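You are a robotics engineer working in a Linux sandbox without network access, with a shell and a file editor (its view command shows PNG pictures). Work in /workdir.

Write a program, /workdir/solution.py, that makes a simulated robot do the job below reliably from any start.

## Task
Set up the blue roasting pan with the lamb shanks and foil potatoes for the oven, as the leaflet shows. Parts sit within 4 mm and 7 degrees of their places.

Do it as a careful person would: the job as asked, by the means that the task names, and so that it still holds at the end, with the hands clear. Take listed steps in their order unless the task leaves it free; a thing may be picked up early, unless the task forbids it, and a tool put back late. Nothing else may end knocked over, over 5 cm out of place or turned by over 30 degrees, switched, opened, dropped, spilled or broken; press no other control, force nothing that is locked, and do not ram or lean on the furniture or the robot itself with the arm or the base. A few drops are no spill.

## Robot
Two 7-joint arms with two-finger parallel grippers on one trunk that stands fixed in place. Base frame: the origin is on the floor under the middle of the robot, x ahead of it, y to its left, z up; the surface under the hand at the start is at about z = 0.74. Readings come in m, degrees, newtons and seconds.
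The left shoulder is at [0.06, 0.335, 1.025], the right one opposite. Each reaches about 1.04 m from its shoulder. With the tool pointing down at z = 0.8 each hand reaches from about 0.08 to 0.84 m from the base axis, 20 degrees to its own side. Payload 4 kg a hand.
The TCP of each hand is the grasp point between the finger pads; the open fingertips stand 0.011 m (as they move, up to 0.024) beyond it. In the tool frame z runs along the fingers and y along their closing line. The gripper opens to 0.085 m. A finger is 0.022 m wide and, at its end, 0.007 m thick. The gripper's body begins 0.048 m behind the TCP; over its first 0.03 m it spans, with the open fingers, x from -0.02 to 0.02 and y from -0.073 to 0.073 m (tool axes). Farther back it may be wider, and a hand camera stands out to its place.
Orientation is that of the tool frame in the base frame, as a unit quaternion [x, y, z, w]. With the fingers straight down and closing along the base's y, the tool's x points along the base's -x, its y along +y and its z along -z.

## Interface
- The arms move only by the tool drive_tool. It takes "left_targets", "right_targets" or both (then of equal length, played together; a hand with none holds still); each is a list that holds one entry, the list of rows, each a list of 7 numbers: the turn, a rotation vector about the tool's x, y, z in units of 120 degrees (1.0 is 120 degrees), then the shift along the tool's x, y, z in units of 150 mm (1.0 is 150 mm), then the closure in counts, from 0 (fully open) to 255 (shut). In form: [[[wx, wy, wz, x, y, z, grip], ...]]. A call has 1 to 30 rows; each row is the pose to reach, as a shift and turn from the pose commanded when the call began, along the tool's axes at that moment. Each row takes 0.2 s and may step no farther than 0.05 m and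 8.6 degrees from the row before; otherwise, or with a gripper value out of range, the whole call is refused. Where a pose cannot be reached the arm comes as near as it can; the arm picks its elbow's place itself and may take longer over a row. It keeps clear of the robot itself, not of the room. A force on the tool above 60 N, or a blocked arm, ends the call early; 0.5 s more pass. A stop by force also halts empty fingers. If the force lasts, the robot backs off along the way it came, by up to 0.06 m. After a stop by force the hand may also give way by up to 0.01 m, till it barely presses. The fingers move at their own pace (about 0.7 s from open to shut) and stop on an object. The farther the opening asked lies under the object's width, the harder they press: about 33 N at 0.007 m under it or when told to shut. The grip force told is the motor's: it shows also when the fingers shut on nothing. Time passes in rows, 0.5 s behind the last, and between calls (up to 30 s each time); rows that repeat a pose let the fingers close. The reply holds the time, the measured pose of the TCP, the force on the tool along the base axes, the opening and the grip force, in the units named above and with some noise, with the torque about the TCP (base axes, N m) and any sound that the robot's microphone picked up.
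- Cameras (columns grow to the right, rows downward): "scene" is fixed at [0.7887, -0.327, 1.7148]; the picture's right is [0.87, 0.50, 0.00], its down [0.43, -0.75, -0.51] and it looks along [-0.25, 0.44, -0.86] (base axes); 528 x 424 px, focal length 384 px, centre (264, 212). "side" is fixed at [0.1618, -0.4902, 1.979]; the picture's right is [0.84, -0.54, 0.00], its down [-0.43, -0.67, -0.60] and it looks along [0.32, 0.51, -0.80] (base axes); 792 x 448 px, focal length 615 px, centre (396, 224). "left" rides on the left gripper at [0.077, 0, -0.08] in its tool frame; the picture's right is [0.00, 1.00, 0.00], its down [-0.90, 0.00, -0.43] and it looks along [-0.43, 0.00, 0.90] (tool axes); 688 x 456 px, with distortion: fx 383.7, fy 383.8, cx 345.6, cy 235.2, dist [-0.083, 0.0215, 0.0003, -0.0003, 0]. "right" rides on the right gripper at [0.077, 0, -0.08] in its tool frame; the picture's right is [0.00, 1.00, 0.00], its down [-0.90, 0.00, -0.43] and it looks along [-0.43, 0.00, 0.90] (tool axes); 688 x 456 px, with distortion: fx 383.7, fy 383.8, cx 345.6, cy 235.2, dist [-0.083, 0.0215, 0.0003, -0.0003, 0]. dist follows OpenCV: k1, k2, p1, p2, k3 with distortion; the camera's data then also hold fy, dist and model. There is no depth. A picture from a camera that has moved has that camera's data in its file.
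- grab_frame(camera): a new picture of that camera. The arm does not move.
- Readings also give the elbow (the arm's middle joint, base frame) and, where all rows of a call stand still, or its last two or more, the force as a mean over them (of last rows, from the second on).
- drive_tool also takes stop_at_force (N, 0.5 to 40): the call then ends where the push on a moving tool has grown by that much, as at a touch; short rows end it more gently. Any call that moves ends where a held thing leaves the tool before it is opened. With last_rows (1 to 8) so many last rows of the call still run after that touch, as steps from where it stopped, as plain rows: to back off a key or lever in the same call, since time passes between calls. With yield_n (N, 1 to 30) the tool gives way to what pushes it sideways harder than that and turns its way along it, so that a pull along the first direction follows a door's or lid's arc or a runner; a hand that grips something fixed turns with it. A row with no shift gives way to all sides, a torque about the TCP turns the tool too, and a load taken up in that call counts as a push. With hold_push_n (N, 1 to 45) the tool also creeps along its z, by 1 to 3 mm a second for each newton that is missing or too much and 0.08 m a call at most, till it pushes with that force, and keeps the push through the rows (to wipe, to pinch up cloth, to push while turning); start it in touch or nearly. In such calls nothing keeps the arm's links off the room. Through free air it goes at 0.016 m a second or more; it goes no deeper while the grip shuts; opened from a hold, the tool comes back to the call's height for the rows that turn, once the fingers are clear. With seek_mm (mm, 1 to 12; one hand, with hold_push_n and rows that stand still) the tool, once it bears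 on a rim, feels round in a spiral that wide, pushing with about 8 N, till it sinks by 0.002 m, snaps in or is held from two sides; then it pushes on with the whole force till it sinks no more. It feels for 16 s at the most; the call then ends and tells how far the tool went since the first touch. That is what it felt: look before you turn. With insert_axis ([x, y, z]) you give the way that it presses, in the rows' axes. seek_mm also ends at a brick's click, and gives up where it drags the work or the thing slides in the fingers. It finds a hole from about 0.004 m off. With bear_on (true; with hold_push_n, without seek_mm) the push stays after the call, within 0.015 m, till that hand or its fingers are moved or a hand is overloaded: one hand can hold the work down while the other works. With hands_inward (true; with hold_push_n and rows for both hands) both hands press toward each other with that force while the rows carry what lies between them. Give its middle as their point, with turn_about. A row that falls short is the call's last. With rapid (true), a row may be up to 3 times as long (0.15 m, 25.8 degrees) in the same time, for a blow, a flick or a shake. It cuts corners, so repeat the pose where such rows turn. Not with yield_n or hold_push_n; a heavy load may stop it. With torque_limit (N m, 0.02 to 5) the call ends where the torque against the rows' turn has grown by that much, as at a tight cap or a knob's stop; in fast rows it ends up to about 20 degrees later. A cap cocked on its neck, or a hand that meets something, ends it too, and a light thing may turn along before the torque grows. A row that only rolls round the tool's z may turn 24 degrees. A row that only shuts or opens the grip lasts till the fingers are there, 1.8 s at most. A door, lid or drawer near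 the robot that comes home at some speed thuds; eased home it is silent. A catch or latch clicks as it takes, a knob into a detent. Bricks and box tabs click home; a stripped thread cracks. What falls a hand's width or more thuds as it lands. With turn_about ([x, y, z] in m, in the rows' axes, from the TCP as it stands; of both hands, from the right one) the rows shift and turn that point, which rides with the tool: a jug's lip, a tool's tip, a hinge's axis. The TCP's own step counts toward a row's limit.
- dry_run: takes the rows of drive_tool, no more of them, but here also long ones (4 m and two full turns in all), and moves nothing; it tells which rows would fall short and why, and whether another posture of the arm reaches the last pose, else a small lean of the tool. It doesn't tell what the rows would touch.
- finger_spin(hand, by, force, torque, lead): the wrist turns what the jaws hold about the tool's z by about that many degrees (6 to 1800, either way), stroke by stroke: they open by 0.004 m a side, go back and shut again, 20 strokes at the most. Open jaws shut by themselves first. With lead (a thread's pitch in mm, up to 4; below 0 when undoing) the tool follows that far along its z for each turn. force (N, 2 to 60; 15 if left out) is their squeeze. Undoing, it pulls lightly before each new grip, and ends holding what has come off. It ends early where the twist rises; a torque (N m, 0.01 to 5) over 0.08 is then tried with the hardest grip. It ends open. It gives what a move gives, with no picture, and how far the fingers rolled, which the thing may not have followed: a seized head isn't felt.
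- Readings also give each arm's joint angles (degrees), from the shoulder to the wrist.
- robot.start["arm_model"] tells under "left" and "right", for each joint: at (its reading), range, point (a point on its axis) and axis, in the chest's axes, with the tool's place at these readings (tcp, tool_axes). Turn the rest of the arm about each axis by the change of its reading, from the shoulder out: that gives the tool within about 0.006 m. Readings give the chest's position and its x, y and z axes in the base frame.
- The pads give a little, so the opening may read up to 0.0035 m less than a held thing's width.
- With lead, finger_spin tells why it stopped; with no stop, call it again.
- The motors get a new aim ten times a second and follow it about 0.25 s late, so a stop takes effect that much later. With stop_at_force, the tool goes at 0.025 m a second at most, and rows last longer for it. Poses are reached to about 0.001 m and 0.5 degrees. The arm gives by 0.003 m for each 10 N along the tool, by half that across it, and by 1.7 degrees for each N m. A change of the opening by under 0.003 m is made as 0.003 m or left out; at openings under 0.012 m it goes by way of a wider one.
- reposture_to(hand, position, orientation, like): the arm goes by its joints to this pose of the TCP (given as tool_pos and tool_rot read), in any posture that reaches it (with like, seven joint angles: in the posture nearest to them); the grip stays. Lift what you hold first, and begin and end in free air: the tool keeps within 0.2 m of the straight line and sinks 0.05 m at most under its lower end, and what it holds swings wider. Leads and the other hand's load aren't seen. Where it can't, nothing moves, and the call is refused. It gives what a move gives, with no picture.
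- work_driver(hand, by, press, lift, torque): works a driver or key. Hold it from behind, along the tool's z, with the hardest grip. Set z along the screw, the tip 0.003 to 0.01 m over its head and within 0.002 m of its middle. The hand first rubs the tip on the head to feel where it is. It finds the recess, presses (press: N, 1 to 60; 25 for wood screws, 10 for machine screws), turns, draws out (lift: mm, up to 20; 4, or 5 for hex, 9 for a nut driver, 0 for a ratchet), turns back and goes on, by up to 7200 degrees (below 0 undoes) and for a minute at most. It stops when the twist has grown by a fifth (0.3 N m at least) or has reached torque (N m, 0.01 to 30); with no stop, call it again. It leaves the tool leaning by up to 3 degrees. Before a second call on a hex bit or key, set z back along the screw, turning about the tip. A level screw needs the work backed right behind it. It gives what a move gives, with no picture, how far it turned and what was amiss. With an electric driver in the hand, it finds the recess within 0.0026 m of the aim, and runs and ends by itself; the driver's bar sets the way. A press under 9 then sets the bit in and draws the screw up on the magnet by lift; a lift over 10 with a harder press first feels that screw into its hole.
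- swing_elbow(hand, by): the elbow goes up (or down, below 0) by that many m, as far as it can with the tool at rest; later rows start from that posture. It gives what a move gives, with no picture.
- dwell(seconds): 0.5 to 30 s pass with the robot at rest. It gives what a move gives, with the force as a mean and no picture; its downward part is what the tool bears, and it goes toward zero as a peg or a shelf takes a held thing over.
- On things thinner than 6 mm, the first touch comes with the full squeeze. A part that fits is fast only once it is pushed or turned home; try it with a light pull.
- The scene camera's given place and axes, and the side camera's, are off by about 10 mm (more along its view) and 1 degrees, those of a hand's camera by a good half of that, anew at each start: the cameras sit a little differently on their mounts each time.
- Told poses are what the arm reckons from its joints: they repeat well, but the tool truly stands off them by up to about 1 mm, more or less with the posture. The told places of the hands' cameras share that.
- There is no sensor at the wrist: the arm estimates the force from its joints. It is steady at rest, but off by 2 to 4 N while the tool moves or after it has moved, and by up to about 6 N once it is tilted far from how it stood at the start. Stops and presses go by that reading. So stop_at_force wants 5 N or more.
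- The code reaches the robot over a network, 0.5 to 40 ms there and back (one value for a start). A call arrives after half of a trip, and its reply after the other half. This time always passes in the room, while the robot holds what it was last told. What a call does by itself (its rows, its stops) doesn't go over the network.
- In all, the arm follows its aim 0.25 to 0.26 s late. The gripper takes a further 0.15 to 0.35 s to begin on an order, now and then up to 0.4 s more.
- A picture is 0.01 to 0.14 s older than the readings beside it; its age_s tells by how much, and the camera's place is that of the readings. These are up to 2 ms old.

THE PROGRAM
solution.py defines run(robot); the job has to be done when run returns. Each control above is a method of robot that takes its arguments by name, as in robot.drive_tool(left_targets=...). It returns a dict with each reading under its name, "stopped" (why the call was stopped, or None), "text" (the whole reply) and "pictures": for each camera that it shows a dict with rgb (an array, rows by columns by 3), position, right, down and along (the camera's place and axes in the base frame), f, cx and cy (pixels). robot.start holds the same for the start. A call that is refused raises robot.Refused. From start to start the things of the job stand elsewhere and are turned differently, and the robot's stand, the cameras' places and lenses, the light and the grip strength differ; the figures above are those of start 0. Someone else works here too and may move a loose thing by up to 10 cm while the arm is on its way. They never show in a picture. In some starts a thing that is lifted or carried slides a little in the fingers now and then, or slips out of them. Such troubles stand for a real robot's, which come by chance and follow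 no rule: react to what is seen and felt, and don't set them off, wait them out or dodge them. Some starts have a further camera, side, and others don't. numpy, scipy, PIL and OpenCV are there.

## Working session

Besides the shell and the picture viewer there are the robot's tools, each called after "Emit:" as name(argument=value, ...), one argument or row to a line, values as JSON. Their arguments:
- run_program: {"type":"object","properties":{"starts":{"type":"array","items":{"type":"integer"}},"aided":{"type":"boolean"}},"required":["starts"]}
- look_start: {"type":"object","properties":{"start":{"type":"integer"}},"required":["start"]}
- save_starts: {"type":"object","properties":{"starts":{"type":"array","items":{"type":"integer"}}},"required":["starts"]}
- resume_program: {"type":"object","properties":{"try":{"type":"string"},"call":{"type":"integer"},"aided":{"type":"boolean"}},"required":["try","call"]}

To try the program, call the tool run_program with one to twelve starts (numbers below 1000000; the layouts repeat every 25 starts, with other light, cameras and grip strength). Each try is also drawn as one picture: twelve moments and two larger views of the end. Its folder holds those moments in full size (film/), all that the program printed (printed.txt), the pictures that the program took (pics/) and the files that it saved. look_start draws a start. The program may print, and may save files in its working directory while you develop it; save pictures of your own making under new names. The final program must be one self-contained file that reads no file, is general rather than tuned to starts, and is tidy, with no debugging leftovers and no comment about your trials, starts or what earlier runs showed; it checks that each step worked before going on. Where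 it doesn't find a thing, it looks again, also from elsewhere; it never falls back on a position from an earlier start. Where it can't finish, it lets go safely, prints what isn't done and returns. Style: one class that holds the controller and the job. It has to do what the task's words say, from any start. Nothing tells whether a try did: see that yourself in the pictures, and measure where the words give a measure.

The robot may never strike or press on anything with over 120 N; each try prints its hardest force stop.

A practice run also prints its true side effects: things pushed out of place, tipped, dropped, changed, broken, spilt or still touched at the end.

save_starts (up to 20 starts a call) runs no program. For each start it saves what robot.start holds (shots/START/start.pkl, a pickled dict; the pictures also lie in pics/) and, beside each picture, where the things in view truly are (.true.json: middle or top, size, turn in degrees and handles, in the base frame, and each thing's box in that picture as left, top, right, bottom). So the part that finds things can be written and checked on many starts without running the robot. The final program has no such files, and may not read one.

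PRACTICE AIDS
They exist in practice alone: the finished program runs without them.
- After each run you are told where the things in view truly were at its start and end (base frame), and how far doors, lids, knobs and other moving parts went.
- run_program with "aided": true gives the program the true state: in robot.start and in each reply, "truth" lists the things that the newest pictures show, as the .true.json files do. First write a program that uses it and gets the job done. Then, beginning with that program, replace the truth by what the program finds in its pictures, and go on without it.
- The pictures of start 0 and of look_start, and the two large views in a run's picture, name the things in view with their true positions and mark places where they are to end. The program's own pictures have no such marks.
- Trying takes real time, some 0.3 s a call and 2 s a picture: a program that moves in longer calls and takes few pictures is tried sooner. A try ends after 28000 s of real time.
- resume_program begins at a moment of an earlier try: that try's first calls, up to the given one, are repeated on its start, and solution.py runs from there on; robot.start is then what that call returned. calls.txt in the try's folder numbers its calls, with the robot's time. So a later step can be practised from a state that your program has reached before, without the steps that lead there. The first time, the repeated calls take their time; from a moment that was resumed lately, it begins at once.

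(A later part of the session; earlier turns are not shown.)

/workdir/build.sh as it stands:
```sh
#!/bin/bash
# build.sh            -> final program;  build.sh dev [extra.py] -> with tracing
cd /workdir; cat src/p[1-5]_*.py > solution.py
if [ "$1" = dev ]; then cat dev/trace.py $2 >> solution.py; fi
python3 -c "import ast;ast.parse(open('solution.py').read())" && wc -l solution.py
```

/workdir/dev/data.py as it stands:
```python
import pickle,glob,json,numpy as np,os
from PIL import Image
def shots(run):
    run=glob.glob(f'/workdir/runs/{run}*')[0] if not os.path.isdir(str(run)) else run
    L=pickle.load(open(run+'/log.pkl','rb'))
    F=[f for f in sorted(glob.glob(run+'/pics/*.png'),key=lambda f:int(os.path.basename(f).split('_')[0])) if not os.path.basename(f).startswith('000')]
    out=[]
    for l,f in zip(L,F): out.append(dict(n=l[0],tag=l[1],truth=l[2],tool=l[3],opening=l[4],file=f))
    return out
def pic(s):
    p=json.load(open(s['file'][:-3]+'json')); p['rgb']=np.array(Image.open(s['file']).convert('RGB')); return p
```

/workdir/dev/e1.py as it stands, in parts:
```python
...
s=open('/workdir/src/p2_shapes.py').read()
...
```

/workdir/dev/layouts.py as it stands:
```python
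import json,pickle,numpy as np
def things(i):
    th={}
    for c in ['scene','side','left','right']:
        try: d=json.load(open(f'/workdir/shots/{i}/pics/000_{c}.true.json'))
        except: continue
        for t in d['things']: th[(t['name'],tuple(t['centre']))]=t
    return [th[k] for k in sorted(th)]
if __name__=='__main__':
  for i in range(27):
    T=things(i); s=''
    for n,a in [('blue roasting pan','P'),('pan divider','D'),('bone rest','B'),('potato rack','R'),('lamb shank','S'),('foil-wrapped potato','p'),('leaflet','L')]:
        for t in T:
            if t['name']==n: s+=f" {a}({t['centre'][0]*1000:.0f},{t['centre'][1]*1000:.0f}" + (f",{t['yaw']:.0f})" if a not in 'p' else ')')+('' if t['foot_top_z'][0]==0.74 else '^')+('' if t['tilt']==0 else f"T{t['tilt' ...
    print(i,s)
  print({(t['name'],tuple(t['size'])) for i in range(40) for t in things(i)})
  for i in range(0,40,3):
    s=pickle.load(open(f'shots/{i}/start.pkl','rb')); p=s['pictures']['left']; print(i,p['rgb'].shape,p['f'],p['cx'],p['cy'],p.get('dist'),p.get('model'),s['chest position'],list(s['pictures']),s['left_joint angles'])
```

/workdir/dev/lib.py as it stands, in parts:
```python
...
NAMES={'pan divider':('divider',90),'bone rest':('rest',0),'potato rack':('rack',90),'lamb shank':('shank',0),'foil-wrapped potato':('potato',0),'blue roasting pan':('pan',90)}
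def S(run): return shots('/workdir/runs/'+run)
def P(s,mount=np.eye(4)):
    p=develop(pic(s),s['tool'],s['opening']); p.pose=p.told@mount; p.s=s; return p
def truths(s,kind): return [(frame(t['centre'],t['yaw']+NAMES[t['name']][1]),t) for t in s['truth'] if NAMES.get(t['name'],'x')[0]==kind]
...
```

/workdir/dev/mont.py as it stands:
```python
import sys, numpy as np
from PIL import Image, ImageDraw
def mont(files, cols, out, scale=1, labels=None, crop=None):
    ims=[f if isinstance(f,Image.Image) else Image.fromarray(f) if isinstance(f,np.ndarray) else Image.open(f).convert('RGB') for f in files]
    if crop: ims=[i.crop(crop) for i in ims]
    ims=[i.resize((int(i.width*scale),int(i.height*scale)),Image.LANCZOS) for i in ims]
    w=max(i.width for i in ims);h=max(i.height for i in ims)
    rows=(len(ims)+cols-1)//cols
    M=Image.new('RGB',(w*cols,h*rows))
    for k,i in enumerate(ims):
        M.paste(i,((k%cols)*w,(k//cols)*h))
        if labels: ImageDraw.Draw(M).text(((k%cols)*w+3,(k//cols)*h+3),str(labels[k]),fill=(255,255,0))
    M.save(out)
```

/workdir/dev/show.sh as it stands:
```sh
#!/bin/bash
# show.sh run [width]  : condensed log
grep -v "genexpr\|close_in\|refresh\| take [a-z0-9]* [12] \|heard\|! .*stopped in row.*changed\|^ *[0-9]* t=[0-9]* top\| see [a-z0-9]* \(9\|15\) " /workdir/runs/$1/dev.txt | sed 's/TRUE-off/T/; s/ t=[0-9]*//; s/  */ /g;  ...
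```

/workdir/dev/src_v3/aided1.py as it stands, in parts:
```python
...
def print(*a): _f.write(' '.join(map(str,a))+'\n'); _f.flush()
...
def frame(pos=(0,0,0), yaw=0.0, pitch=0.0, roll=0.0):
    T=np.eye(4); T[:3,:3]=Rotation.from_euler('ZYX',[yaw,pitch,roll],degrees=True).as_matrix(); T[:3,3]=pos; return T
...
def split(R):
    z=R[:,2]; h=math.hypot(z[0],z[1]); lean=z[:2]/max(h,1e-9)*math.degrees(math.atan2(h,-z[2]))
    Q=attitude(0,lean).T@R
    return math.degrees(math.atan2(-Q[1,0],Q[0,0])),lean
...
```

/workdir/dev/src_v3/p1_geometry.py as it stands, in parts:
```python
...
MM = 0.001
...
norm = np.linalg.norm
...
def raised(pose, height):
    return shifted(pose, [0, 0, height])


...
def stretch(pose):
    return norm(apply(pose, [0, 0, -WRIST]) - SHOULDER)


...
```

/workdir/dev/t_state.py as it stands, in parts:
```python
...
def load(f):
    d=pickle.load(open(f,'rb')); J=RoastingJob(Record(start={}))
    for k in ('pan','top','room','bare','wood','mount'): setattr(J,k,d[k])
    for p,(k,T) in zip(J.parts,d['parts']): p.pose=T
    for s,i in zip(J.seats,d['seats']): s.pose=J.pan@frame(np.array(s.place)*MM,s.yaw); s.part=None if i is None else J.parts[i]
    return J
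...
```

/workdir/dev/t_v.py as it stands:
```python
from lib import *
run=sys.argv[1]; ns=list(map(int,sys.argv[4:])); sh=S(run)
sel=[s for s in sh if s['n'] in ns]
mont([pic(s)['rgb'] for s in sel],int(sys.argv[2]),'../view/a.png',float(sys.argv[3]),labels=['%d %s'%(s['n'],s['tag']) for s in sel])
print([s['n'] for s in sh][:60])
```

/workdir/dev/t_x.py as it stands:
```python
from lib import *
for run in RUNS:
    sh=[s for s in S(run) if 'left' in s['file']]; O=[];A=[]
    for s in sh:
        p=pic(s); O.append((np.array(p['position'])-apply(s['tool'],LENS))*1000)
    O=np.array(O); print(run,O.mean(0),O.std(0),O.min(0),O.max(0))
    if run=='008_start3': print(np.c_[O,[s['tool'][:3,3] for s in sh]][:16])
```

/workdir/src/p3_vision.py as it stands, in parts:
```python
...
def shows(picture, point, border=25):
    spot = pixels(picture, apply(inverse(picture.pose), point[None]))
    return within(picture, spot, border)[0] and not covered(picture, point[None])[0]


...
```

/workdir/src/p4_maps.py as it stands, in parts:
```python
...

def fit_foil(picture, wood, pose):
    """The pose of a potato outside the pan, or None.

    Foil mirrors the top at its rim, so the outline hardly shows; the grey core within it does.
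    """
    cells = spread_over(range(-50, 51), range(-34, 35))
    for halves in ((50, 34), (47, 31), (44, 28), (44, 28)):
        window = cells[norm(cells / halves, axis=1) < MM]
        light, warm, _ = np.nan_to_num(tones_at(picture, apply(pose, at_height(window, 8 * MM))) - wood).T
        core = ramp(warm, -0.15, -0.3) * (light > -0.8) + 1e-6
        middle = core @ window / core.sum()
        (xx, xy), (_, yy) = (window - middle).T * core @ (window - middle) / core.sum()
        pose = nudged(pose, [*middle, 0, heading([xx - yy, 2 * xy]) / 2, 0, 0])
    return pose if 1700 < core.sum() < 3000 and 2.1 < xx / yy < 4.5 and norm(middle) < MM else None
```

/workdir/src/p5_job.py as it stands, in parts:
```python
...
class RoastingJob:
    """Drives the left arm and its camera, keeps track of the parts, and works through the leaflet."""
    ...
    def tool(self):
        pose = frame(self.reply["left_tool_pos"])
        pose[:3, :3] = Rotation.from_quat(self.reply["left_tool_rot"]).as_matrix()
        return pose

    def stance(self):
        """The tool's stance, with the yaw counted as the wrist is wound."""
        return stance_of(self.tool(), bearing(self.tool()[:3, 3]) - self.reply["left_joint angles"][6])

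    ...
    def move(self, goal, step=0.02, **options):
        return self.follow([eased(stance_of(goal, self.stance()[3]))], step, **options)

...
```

```bash
cd /workdir/dev; python3 - <<'EOF'
from lib import *
sh=S('021_start119')
print([(s['n'],s['tag']) for s in sh if s['n']>195 or s['n']<22])
import pickle
st=pickle.load(open('/workdir/shots/0/start.pkl','rb'))
m=st['arm_model']['left']
print(m if not isinstance(m,dict) else {k:(v if k!='joints' else [j['range'] for j in v]) for k,v in m.items()})
EOF
python3 t_v.py 021_start119 2 1.0 18 20 203 205 >/dev/null; ../dev/show.sh 021_start123 220 | sed -n '/^ 7[0-9]/,/^ 99/p' | head -40; grep " ! 120" ../runs/021_start123/dev.txt
```

```text
[(4, 'calibrate/calibrate'), (6, 'measure_pan/calibrate'), (8, 'measure_pan/calibrate'), (10, 'measure_pan/calibrate'), (12, 'measure_pan/calibrate'), (14, 'look_at/look_round'), (16, 'look_at/look_round'), (18, 'look_at/look_round'), (20, 'look_at/look_round'), (203, 'look_at/locate'), (205, 'look_at/locate'), (207, 'close_in/take'), (209, 'look_at/locate'), (212, 'close_in/take'), (215, 'look_at/locate'), (217, 'close_in/take'), (224, 'look_at/locate'), (226, 'look_at/locate'), (228, 'close_in/take'), (235, 'look_at/locate'), (238, 'close_in/take'), (241, 'look_at/locate'), (243, 'look_at/locate'), (245, 'close_in/take'), (247, 'look_at/locate'), (250, 'close_in/take'), (253, 'look_at/locate'), (255, 'close_in/take'), (262, 'look_at/locate'), (264, 'close_in/take'), (266, 'look_at/locate')]
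{'at': [2.68, 35.18, 40.83, 73.12, -22.5, 79.59, -143.18], 'range': [[-175.0, 175.0], [-126.0, 126.0], [-175.0, 175.0], [2.0, 145.0], [-175.0, 175.0], [-117.0, 117.0], [-175.0, 175.0]], 'point': [[0.06, 0.33, -0.1284], [0.0603, 0.3354, 0.0], [0.1816, 0.3361, 0.172], [0.3059, 0.3254, 0.3415], [0.4732, 0.4433, 0.3017], [0.5567, 0.5056, 0.2826], [0.5569, 0.5056, 0.1152]], 'axis': [[0.0, 0.0, -1.0], [0.0468, 0.9989, 0.0], [0.5755, -0.027, 0.8174], [-0.4984, 0.7809, 0.3767], [0.7876, 0.5894, -0.1797], [-0.5991, 0.8007, 0.0003], [0.0007, 0.0009, -1.0]], 'slides': [False, False, False, False, False, False, False], 'tcp': [0.557, 0.5057, -0.0269], 'tool_axes': [[-1.0, 0.0003, -0.0007], [0.0003, 1.0, 0.0009], [0.0007, 0.0009, -1.0]]}
 71 carried 0.0039 [46.3 70.6 120.3] 89.9 T [-0. -0.5 0.4] -1 tilt 2
 73 lowered [-0.4 -0.8 -0.4] [-0.7, 1.1, -0.8] 0.0039 T [0.5 -0.9 0.] 0 tilt 0
 75 released 0.02 T [0.5 -0.9 0.] 0 tilt 0
 77 see rest7 1 1.0 [46.1 75.8 22.1] -90.8 m0.90 other 0.59 T [0.7 -0.4 -1.1] 1 tilt 0
 77 refine rest7 1 [46.1 75.9 22.3] -90.8 m0.90 T [0.8 -0.4 -1.3] 1 tilt 0
 77 SEATED rest7 (46, 76, 21) [0.2 0.5 1.3] T [-0.5 0.9 0.] 0 tilt 0
 77 == seat rack (0, -77, 28) try 1 cpu 24
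 79 see rack0 1 1.0 [140. -322.5 22.7] -1.0 m0.95 other 0.63 T [-0.4 -0.4 0.3] 1 tilt 0
 79 refine rack0 1 [140. -322.5 23.] -1.0 m0.95 T [-0.4 -0.4 0.] 1 tilt 0
 79 take rack0 c14 d0 x0 w18 o40 r40 (29,-7) -> [-0.6 -77. 28.] -0.4
 81 NOT-TAKEN 0.0395 T [98.5 -54.4 -47.8] 0 tilt 0
 83 see rack0 1 1.0 [212. -370.5 22.5] 178.6 m0.92 other 0.57 T [0.3 0.4 0.5] 0 tilt 0
 85 see rack0 1 1.0 [212.4 -370.5 23.] 178.6 m0.94 other 0.49 T [0.7 0.4 -0.] 0 tilt 0
 85 refine rack0 1 [212.4 -370.5 23.] 178.6 m0.94 T [0.7 0.4 0.] 0 tilt 0
 85 == seat rack (0, -77, 28) try 2 cpu 25
 85 take rack0 c22 d0 x0 w18 o40 r40 (48,-11) -> [-0.6 -77. 28.] 179.6
 90 took 0.0177 T [1.5 0.3 -2.9] 0 tilt 0
 ! 91 stopped in row 4 : the arm was blocked
 ! 92 stopped in row 4 : the arm was blocked
 94 carried 0.0177 [-6.6 -75.8 148.3] -15.1 T [0.2 0.2 -2.7] -0 tilt 6
 97 PUSHED divider (0, 0, 22) [1. 1. 0.] drive_tool lower lower transfer
 ! 97 the left tool went since the first touch: [-0.0014, -0.0007, -0.0013]
 97 lowered [-0.7 -0.4 1.4] [-2.2, -1.1, 0.7] 0.0177 T [2.8 -0.1 0.] -1 tilt 0
 99 released 0.0395 T [2.8 -0.1 0.] -1 tilt 0
      ! 120 left hand out of reach, approached as far as the arm can: row 11 (row 11: joint 7 at its end (1 is at the shoulder); short by 0.003 m and 7.0 degrees)
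```

View /workdir/view/a.png

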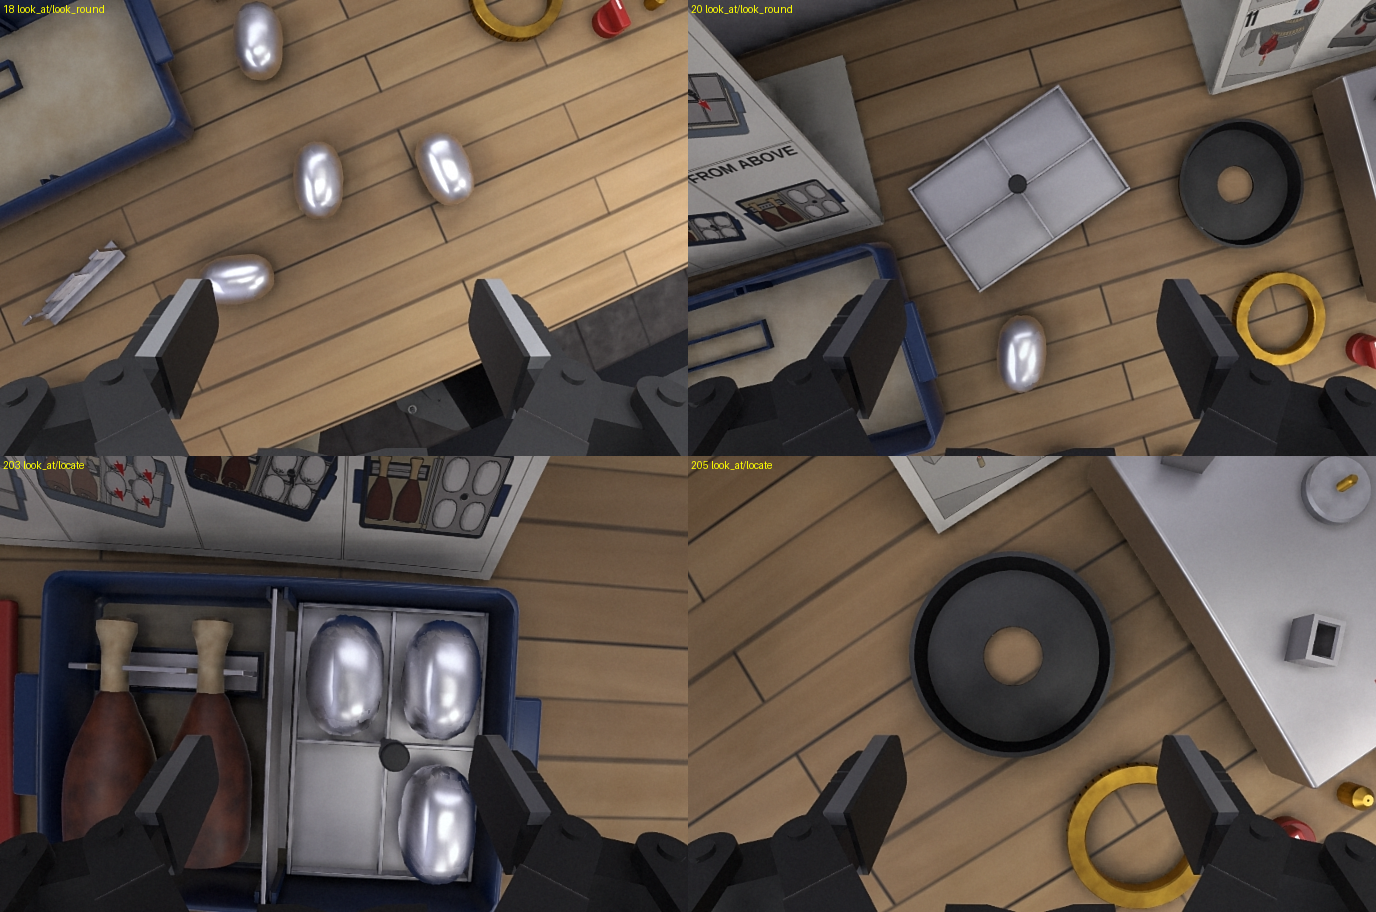

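```bash
cd /workdir; sed -n 86,96p runs/021_start123/calls.txt; ls runs/021_start123/film; grep -n " ! 9[12]" runs/021_start123/dev.txt; cd dev; cat > t_foil.py <<'EOF'
from lib import *
import os
src=open('/workdir/src/p4_maps.py').read()
f=src[src.index('def fit_foil'):].replace('def fit_foil','def ff').replace("    return pose if 1700","    return pose,core,light,warm,xx/yy,norm(middle)\n    return pose if 1700")
exec(f)
rows=[]
for run in sorted(os.listdir('/workdir/runs')):
    if run[:3] not in('014','018','019','021') or not os.path.exists('/workdir/runs/%s/cal.pkl'%run): continue
    mount,pan,wood=pickle.load(open('/workdir/runs/%s/cal.pkl'%run,'rb'))
    o=[]
    for s in S(run):
        if not s['truth']: continue
        p=None
        for T,t in truths(s,'potato'):
            if (abs((T-pan)[:2,3])<[.11,.155]).all() or T[2,3]>.78: continue
            p=p or P(s,mount)
            if not shows(p,T[:3,3]): continue
            pose,core,light,warm,r,m=ff(p,wood,T)
            if 1700<core.sum()<3000 and 2.1<r<4.5 and m<MM:
                o.append((core@light/core.sum(),np.percentile(light[core>.5],90),np.percentile(light[core>.5],50)))
    o=np.array(o); print(run,len(o),o.min(0),np.median(o,0))
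run='021_start119'; mount,pan,wood=pickle.load(open('/workdir/runs/%s/cal.pkl'%run,'rb'))
for s in S(run):
    if s['n'] in(20,205,207,209):
        pose,core,light,warm,r,m=ff(P(s,mount),wood,frame(pan[:3,3]+[.0336,-.533,.019],134))
        print(core.sum(),r,m,core@light/core.sum(),np.percentile(light[core>.5],90))
EOF
timeout 500 python3 t_foil.py
```

```text
86 165.2 s drive_tool
87 165.2 s grab_frame
88 166.2 s drive_tool
89 169.2 s drive_tool
90 170.5 s drive_tool
91 172.4 s drive_tool
92 174.2 s drive_tool
93 175.5 s drive_tool
94 180.3 s drive_tool
95 184.3 s drive_tool
96 186.3 s drive_tool
00_0s.png
01_21s.png
02_37s.png
03_70s.png
04_83s.png
05_103s.png
06_116s.png
07_140s.png
08_157s.png
09_186s.png
10_215s.png
11_250s.png
72:      ! 91 stopped in row 4 (left hand): the arm was blocked; the commanded pose is now the measured one
73:      ! 92 stopped in row 4 (left hand): the arm was blocked; the commanded pose is now the measured one
014_start12 20 [0.28 0.74 0.31] [0.47 0.86 0.49]
014_start16 18 [0.41 0.85 0.44] [0.57 0.9  0.62]
014_start18 23 [0.23 0.63 0.22] [0.38 0.8  0.39]
014_start9 22 [0.38 0.67 0.36] [0.51 0.8  0.54]
018_start12 21 [0.3  0.74 0.32] [0.49 0.88 0.51]
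018_start18 32 [0.17 0.65 0.13] [0.31 0.77 0.29]
018_start9 28 [0.38 0.7  0.34] [0.48 0.79 0.51]
019_start11 23 [0.16 0.55 0.1 ] [0.3  0.75 0.25]
019_start16 18 [0.46 0.85 0.52] [0.58 0.9  0.62]
019_start17 20 [0.31 0.73 0.25] [0.43 0.76 0.43]
019_start5 29 [0.15 0.62 0.08] [0.34 0.83 0.33]
019_start8 19 [0.3  0.72 0.27] [0.43 0.83 0.43]
019_start9 21 [0.38 0.7  0.32] [0.49 0.77 0.53]
021_start119 17 [0.38 0.82 0.38] [0.53 0.87 0.53]
021_start123 16 [0.27 0.72 0.23] [0.33 0.76 0.34]
3023.5156 3.8575737796535576 0.00048100839383636624 -0.5648812 -0.44565487
2848.3145 3.0420041678296275 0.0016848438882464715 -0.5499182 -0.44526348
2587.1436 3.110152495899237 0.002354059391516436 -0.5595649 -0.45102718
2999.8503 4.237854207213142 0.0013439239132127224 -0.5460283 -0.43381768
```

```bash
cd /workdir; cat > dev/x_blk.py <<'EOF'
def run(robot):
    job=RoastingJob(robot); job.opening=0
    def p(tag):
        r=job.reply; print(tag, r['stopped'], r['left_tool_pos'], r['left_joint angles'], r['left_elbow'], r['left_force'], round(stretch(job.tool()),3), job.stance()[3:])
    p('start')
    for k in range(4):
        job.move(raised(job.tool(),0.02)); p('up')
    print(robot.grab_frame(camera='scene').keys())
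    robot.grab_frame(camera='left')
    try: robot.grab_frame(camera='side')
    except Exception as e: print(e)
EOF
./build.sh dev dev/x_blk.py
```

```text
1539 solution.py
```

Emit:
resume_program(
  try="021_start123",
  call=90,
)

```text
start 123: the program ran to its end; ended at 175 s after 7 calls; force stops 0; side effects: roast rack is still touched; picture: runs/022_start123/film.png
truly, at the start (base frame, m): pan divider middle [0.587, 0.306, 0.762], turned 5.0 degrees; bone rest middle [0.522, 0.391, 0.761], turned 100.0 degrees; potato rack middle [0.87, -0.007, 0.768], turned 90.0 degrees; lamb shank middle [0.509, 0.537, 0.769], turned -177.0 degrees; lamb shank middle [0.683, 0.672, 0.779], turned -5.0 degrees; foil-wrapped potato middle [0.505, 0.226, 0.764], turned 121.0 degrees; foil-wrapped potato middle [0.504, -0.102, 0.764], turned -87.0 degrees; foil-wrapped potato middle [0.685, 0.023, 0.764], turned 163.0 degrees; foil-wrapped potato middle [0.528, 0.021, 0.764], turned 160.0 degrees; blue roasting pan middle [0.73, 0.315, 0.766], turned -90.0 degrees; flame ring middle [0.63, -0.22, 0.746], turned -90.0 degrees; gas knob middle [0.563, -0.31, 0.752], turned -90.0 degrees
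truly, at the end (base frame, m): pan divider middle [0.73, 0.315, 0.767], turned 90.0 degrees; bone rest middle [0.776, 0.391, 0.766], turned -90.0 degrees; potato rack middle [0.926, -0.05, 0.782], turned 89.0 degrees; lamb shank middle [0.509, 0.537, 0.769], turned -177.0 degrees; lamb shank middle [0.683, 0.672, 0.779], turned -5.0 degrees; foil-wrapped potato middle [0.505, 0.226, 0.764], turned 121.0 degrees; foil-wrapped potato middle [0.504, -0.102, 0.764], turned -87.0 degrees; foil-wrapped potato middle [0.685, 0.023, 0.764], turned 163.0 degrees; foil-wrapped potato middle [0.528, 0.021, 0.764], turned 160.0 degrees; spill dish middle [0.786, -0.213, 0.749], turned -90.0 degrees; flame ring middle [0.63, -0.22, 0.746], turned -90.0 degrees; leaflet middle [0.984, -0.425, 0.873], turned -90.0 degrees; blue roasting pan middle [0.73, 0.315, 0.766], turned -90.0 degrees; gas ring body middle [0.752, -0.425, 0.778], turned -90.0 degrees
start None [0.9345, -0.052, 0.7987] [22.9, 82.9, -17.6, 23.7, 41.9, 27.1, -30.3] [0.4472, 0.173, 1.079] [-3.3, 2.3, -4.2] 0.721 [-16.4  48.3 -14.2]
up None [0.9314, -0.0506, 0.8034] [22.8, 82.2, -18.2, 23.8, 41.3, 28.6, -29.2] [0.4461, 0.174, 1.0839] [-3.8, 1.8, -7.2] 0.721 [-16.4  47.3 -13.8]
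up stopped in row 1 (left hand): the arm was blocked; the commanded pose is now the measured one [0.9279, -0.0504, 0.8085] [22.8, 81.5, -18.4, 23.9, 40.3, 30.0, -28.1] [0.4459, 0.1739, 1.089] [-4.7, 1.1, -4.8] 0.721 [-16.5  46.5 -13.5]
up None [0.9225, -0.048, 0.8044] [22.7, 81.0, -18.6, 24.8, 39.9, 31.0, -27.7] [0.445, 0.1751, 1.0921] [-2.6, 1.8, -6.4] 0.72 [-16.4  45.3 -13. ]
up stopped in row 1 (left hand): the arm was blocked; the commanded pose is now the measured one [0.9209, -0.0477, 0.8177] [22.7, 80.0, -18.9, 24.5, 38.9, 32.8, -26.3] [0.4438, 0.1759, 1.1001] [-2.7, 0.9, -6.8] 0.721 [-16.5  44.7 -12.8]
dict_keys(['stopped', 'text', 'taken', 'pictures'])
```

```bash
cd /workdir; ls runs/022_start123/pics runs/022_start123/film; python3 - <<'EOF'
from PIL import Image
import glob
fs=sorted(glob.glob('/workdir/runs/022_start123/pics/*.png'))[-3:]
print(fs)
ims=[Image.open(f) for f in fs]+[Image.open(sorted(glob.glob('/workdir/runs/022_start123/film/*.png'))[-1])]
W=Image.new('RGB',(1500,950))
for k,i in enumerate(ims): print(i.size); W.paste(i,((k%2)*720,(k//2)*460))
W.save('/workdir/view/a.png')
EOF
```

```text
runs/022_start123/film:
00_0s.png
01_15s.png
02_30s.png
03_53s.png
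04_70s.png
05_83s.png
06_103s.png
07_116s.png
08_133s.png
09_149s.png
10_166s.png
11_175s.png

runs/022_start123/pics:
117_scene.json
117_scene.png
118_left.json
118_left.png
119_side.json
119_side.png
['/workdir/runs/022_start123/pics/117_scene.png', '/workdir/runs/022_start123/pics/118_left.png', '/workdir/runs/022_start123/pics/119_side.png']
(528, 424)
(688, 456)
(792, 448)
(640, 400)
```

View /workdir/view/a.png

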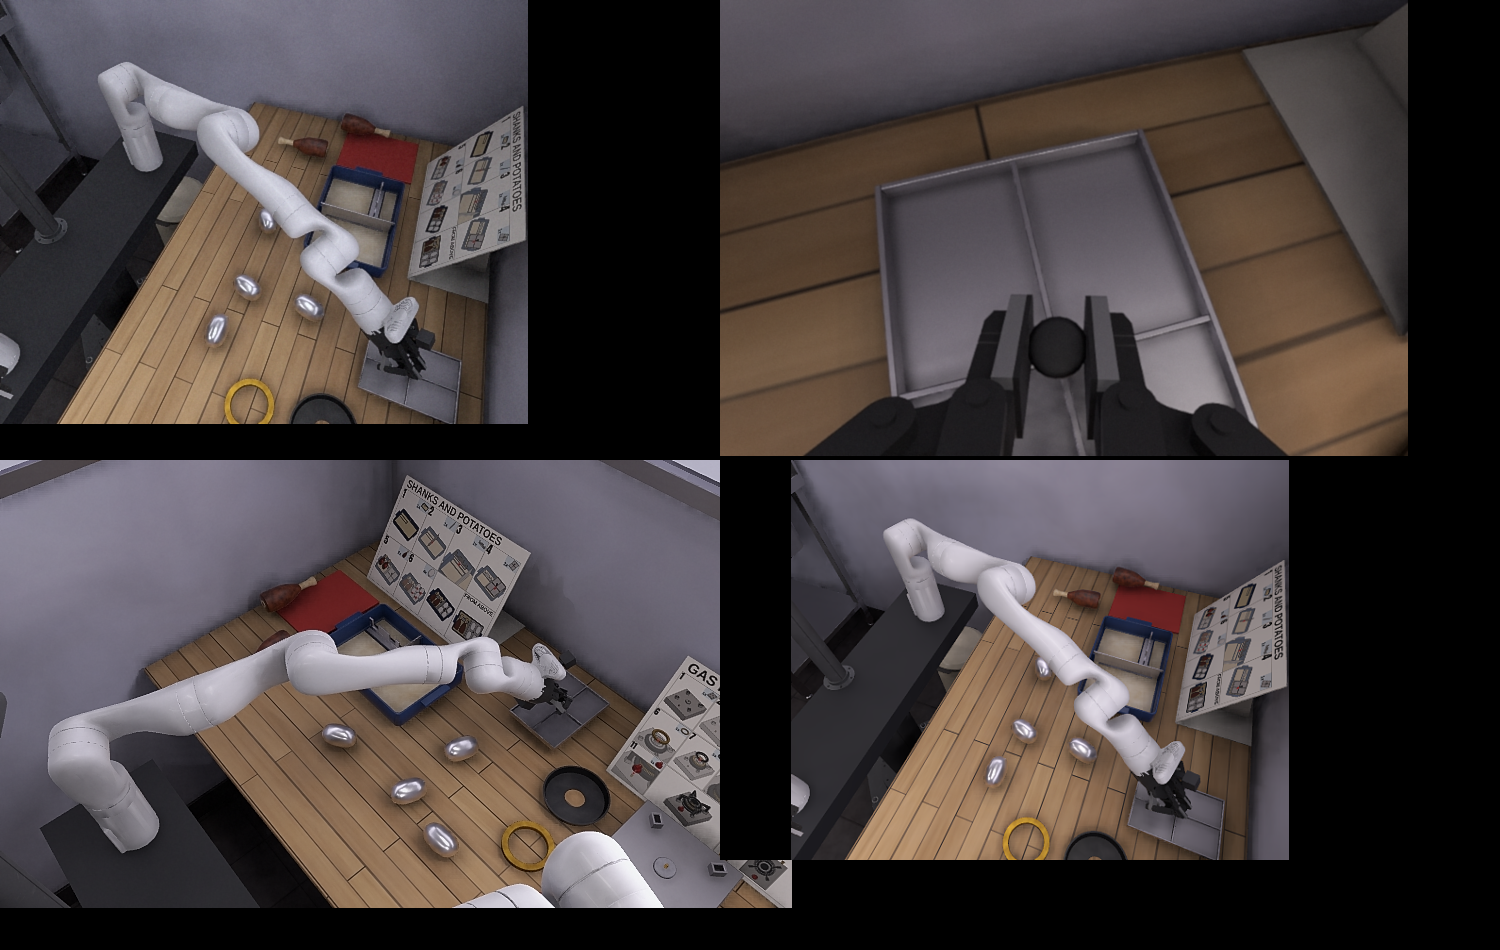

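```bash
cd /workdir; sed -n 1,26p runs/021_start123/dev.txt | cut -c1-170; cd dev; python3 t_v.py 021_start123 3 0.7 12 14 18 20 22 24 >/dev/null
```

```text
 12 t=30 pan [730.4 315.9] -0.43 TRUE-off [-0.3 -0.9 21. ] 0 tilt 0 mount [ 2.3 -3.7  1.6]
 20 t=40     see rack0 9 0.72 [ 139.5 -322.5   23.3] -0.9 m0.85 other 0.61 TRUE-off [ 0.2 -0.4 -0.3] 1 tilt 0
 20 t=40     see shank1 9 0.72 [-220.1  221.4   18.6] -177.5 m0.81 other 0.72 TRUE-off [1.3 0.2 5.4] 0 tilt 0
 20 t=40     see shank2 9 0.72 [-44.5 358.4  32. ] -5.9 m0.72 other 0.35 TRUE-off [-2.6 -2.5  2. ] 1 tilt 0
 20 t=40     see potato3 9 0.72 [ -43.9 -289.9   19. ] 161.8 m0.90 other 0.90 TRUE-off [0.5 3.3 0. ] 1 tilt 0
 20 t=40     see potato4 9 0.72 [-202.7 -294.3   19. ] 158.3 m0.90 other 0.90 TRUE-off [-0.5  0.4  0. ] 2 tilt 0
 20 t=40     see potato5 9 0.72 [-227.7 -416.8   19. ] 91.7 m0.90 other 0.90 TRUE-off [-1.1 -1.3  0. ] 1 tilt 0
 20 t=40     see potato6 9 0.72 [  29.3 -525.8   19. ] 123.0 m0.90 other 0.00 TRUE-off [236.1 -64.2   0. ] 40 tilt 0
 20 t=40     see rest7 9 0.72 [-208.7   75.4   11.2] 99.3 m0.68 other 0.51 TRUE-off [-0.3 -0.4  4.8] 1 tilt 0
 20 t=40     see divider8 9 0.72 [ 155.8 -571.5   26.7] 88.7 T20 m0.47 other 0.46 TRUE-off [554.6 312.   -9.7] 6 tilt 0
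 20 t=40 top -0.46 0.406 [('rack', '[ 139.5 -322.5   23.3] -0.9'), ('shank', '[-220.1  221.4   18.6] -177.5'), ('shank', '[-44.5 358.4  32. ] -5.9'), ('potato', '[ -43.9 
 20 t=40 == seat divider (0, 0, 22) try 1 cpu 12
 22 t=53     see divider8 1 1.0 None m0.00 other 0.62 
 22 t=53     see divider8 1 0.72 [ 135.3 -709.2   54.6] 90.5 T9 m0.62 other 0.49 TRUE-off [701.6 272.6 -37.6] 5 tilt 0
 24 t=56     see divider8 1 1.0 None m0.00 other 0.60 
 24 t=56     see divider8 1 0.72 None m0.00 other 0.60 
 26 t=60     see divider8 1 0.72 [ 245.7 -324.    17.3] 89.5 m0.65 other 0.38 TRUE-off [310.6 391.9  -0.3] 6 tilt 0
 28 t=64     see divider8 1 1.0 None m0.00 other 0.29 
 28 t=64     see divider8 1 0.72 None m0.00 other 0.21 
 36 t=79     see divider8 4 0.72 [-154.2    2.    52.8] 94.3 T3 m0.79 other 0.77 TRUE-off [-12.6 -10.  -35.8] 1 tilt 0
 38 t=83     see divider8 1 1.0 [-142.5   -8.9   16.4] 94.3 m0.89 other 0.61 TRUE-off [-0.9  0.9  0.6] 1 tilt 0
 38 t=83     refine divider8 1 [-142.5   -8.9   17. ] 94.3 m0.89 TRUE-off [-0.9  0.9  0. ] 1 tilt 0
 38 t=83 take divider8 c29 d0 x0 w3 o13 r20 (0,0) -> [ 0.  0. 22.] 179.6
 40 t=88     close_in divider8 1 [-143.6   -9.2   16.4] 94.4 m0.81 TRUE-off [-0.6 -0.2  0.6] 1 tilt 0
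 40 t=88     close_in divider8 2 [-143.3   -9.2   17. ] 94.3 m0.75 TRUE-off [-0.7  0.1  0. ] 1 tilt 0
 43 t=92   took 0.0029 TRUE-off [-0.8  0.8  0.2] 0 tilt 0
```

View /workdir/view/a.png

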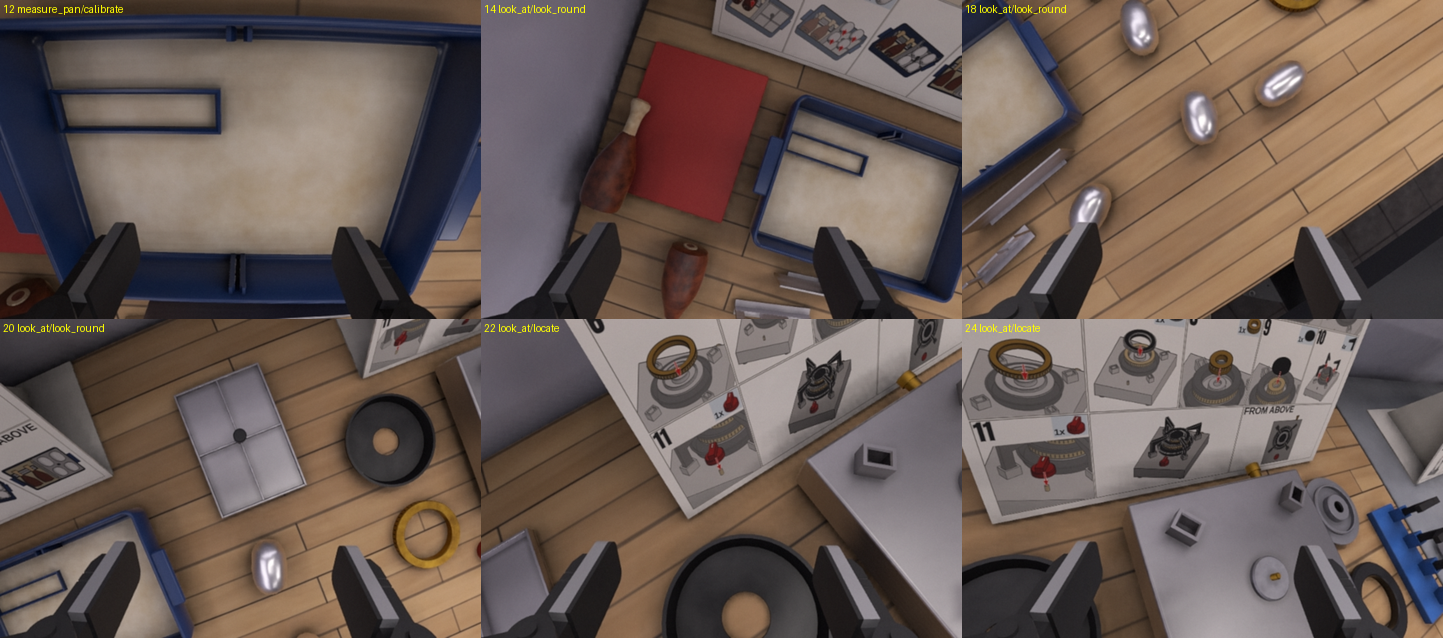

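```bash
cd /workdir; cat > dev/t_see.py <<'EOF'
import re,glob,sys,collections,numpy as np
T=collections.defaultdict(list); F=collections.defaultdict(list)
for f in sorted(glob.glob('/workdir/runs/*/dev.txt')):
    run=f.split('/')[-2]
    if int(run[:3])<int(sys.argv[1]): continue
    for l in open(f):
        m=re.match(r' *(\d+) t=\d+ +see ([a-z]+)\d (\d+) ([\d.]+) (.*) m([\d.]+) other ([\d.]+)(.*)',l)
        if not m or m[4]!='1.0': continue
        k=m[2]; tag='%s:%s'%(run.replace('_start','s'),m[1])
        if m[5]!='None':
            pos=np.array(re.search(r'\[(.*?)\]',m[5])[1].split(),float); inpan=abs(pos[0])<107 and abs(pos[1])<150
            e=re.search(r'\[(.*?)\]',m[8]); e=np.linalg.norm(np.array(e[1].split(),float)[:2]) if e else -1
            (T if e<15 else F)[k,inpan].append((float(m[6]),tag,'T' in m[5]))
        else: F[k,'none'].append((float(m[7]),tag))
for k in sorted(T): print('true',k,len(T[k]),sorted(T[k])[:5])
for k in sorted(F,key=str): print('false',k,len(F[k]),sorted(F[k])[::-1][:5])
EOF
python3 dev/t_see.py 10; sed -n 1,12p dev/t_x.py >/dev/null; python3 - <<'EOF'
import sys; sys.path.insert(0,'/workdir/dev')
from layouts import things
import numpy as np
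for n in ('pan divider','bone rest','potato rack','lamb shank','foil-wrapped potato'):
    P=[]
    for i in range(25):
        T=things(i); b=[t for t in T if t['name']=='blue roasting pan']
        if b: P+=[np.array(t['centre'][:2])-b[0]['centre'][:2] for t in T if t['name']==n]
    print(n,np.min(P,0).round(3),np.max(P,0).round(3))
EOF
```

```text
true ('divider', np.False_) 77 [(0.72, '012s6:94', True), (0.75, '011s3:89', True), (0.75, '012s3:136', True), (0.75, '012s6:96', True), (0.77, '011s3:102', True)]
true ('divider', np.True_) 38 [(0.76, '012s5:97', True), (0.77, '012s5:52', True), (0.77, '012s6:34', True), (0.78, '012s5:66', True), (0.79, '012s6:65', True)]
true ('potato', np.False_) 111 [(0.9, '010s0:114', False), (0.9, '010s0:124', False), (0.9, '010s0:152', False), (0.9, '010s0:167', False), (0.9, '010s0:182', False)]
true ('potato', np.True_) 153 [(0.51, '014s9:302', False), (0.51, '018s18:153', False), (0.53, '014s16:220', False), (0.53, '014s9:366', False), (0.53, '018s12:145', False)]
true ('rack', np.False_) 34 [(0.92, '019s8:66', False), (0.92, '021s123:83', False), (0.94, '013s7:57', False), (0.94, '014s16:57', False), (0.94, '021s123:85', False)]
true ('rack', np.True_) 30 [(0.89, '014s12:66', False), (0.91, '013s22:83', False), (0.91, '018s12:67', False), (0.91, '019s17:105', False), (0.92, '013s12:66', False)]
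true ('rest', np.False_) 39 [(0.68, '012s3:215', True), (0.69, '012s3:232', True), (0.71, '012s3:213', True), (0.83, '011s9:147', False), (0.83, '019s8:47', False)]
true ('rest', np.True_) 32 [(0.64, '012s6:140', False), (0.7, '012s6:142', True), (0.82, '012s3:257', False), (0.85, '018s12:51', False), (0.86, '013s12:51', False)]
true ('shank', np.False_) 86 [(0.65, '014s16:106', False), (0.66, '013s12:84', False), (0.66, '019s16:84', False), (0.67, '013s12:180', False), (0.67, '013s9:129', False)]
true ('shank', np.True_) 106 [(0.62, '013s9:107', True), (0.64, '013s9:109', True), (0.69, '018s12:81', False), (0.71, '014s16:86', False), (0.71, '018s18:90', False)]
false ('divider', 'none') 7 [(0.62, '021s123:22'), (0.6, '021s123:24'), (0.59, '010s9:35'), (0.58, '010s9:33'), (0.29, '021s123:28')]
false ('divider', np.False_) 1 [(0.62, '010s9:37', True)]
false ('divider', np.True_) 1 [(0.76, '012s5:95', False)]
false ('potato', np.False_) 12 [(0.9, '021s119:266', False), (0.9, '021s119:262', False), (0.9, '021s119:253', False), (0.9, '021s119:247', False), (0.9, '021s119:243', False)]
false ('rest', np.False_) 1 [(0.65, '012s3:211', True)]
pan divider [-0.283 -0.097] [-0.143  0.112]
bone rest [-0.325  0.045] [-0.138  0.33 ]
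potato rack [ 0.102 -0.344] [ 0.216 -0.264]
lamb shank [-0.328  0.112] [0.107 0.391]
foil-wrapped potato [-0.363 -0.424] [0.035 0.069]
```

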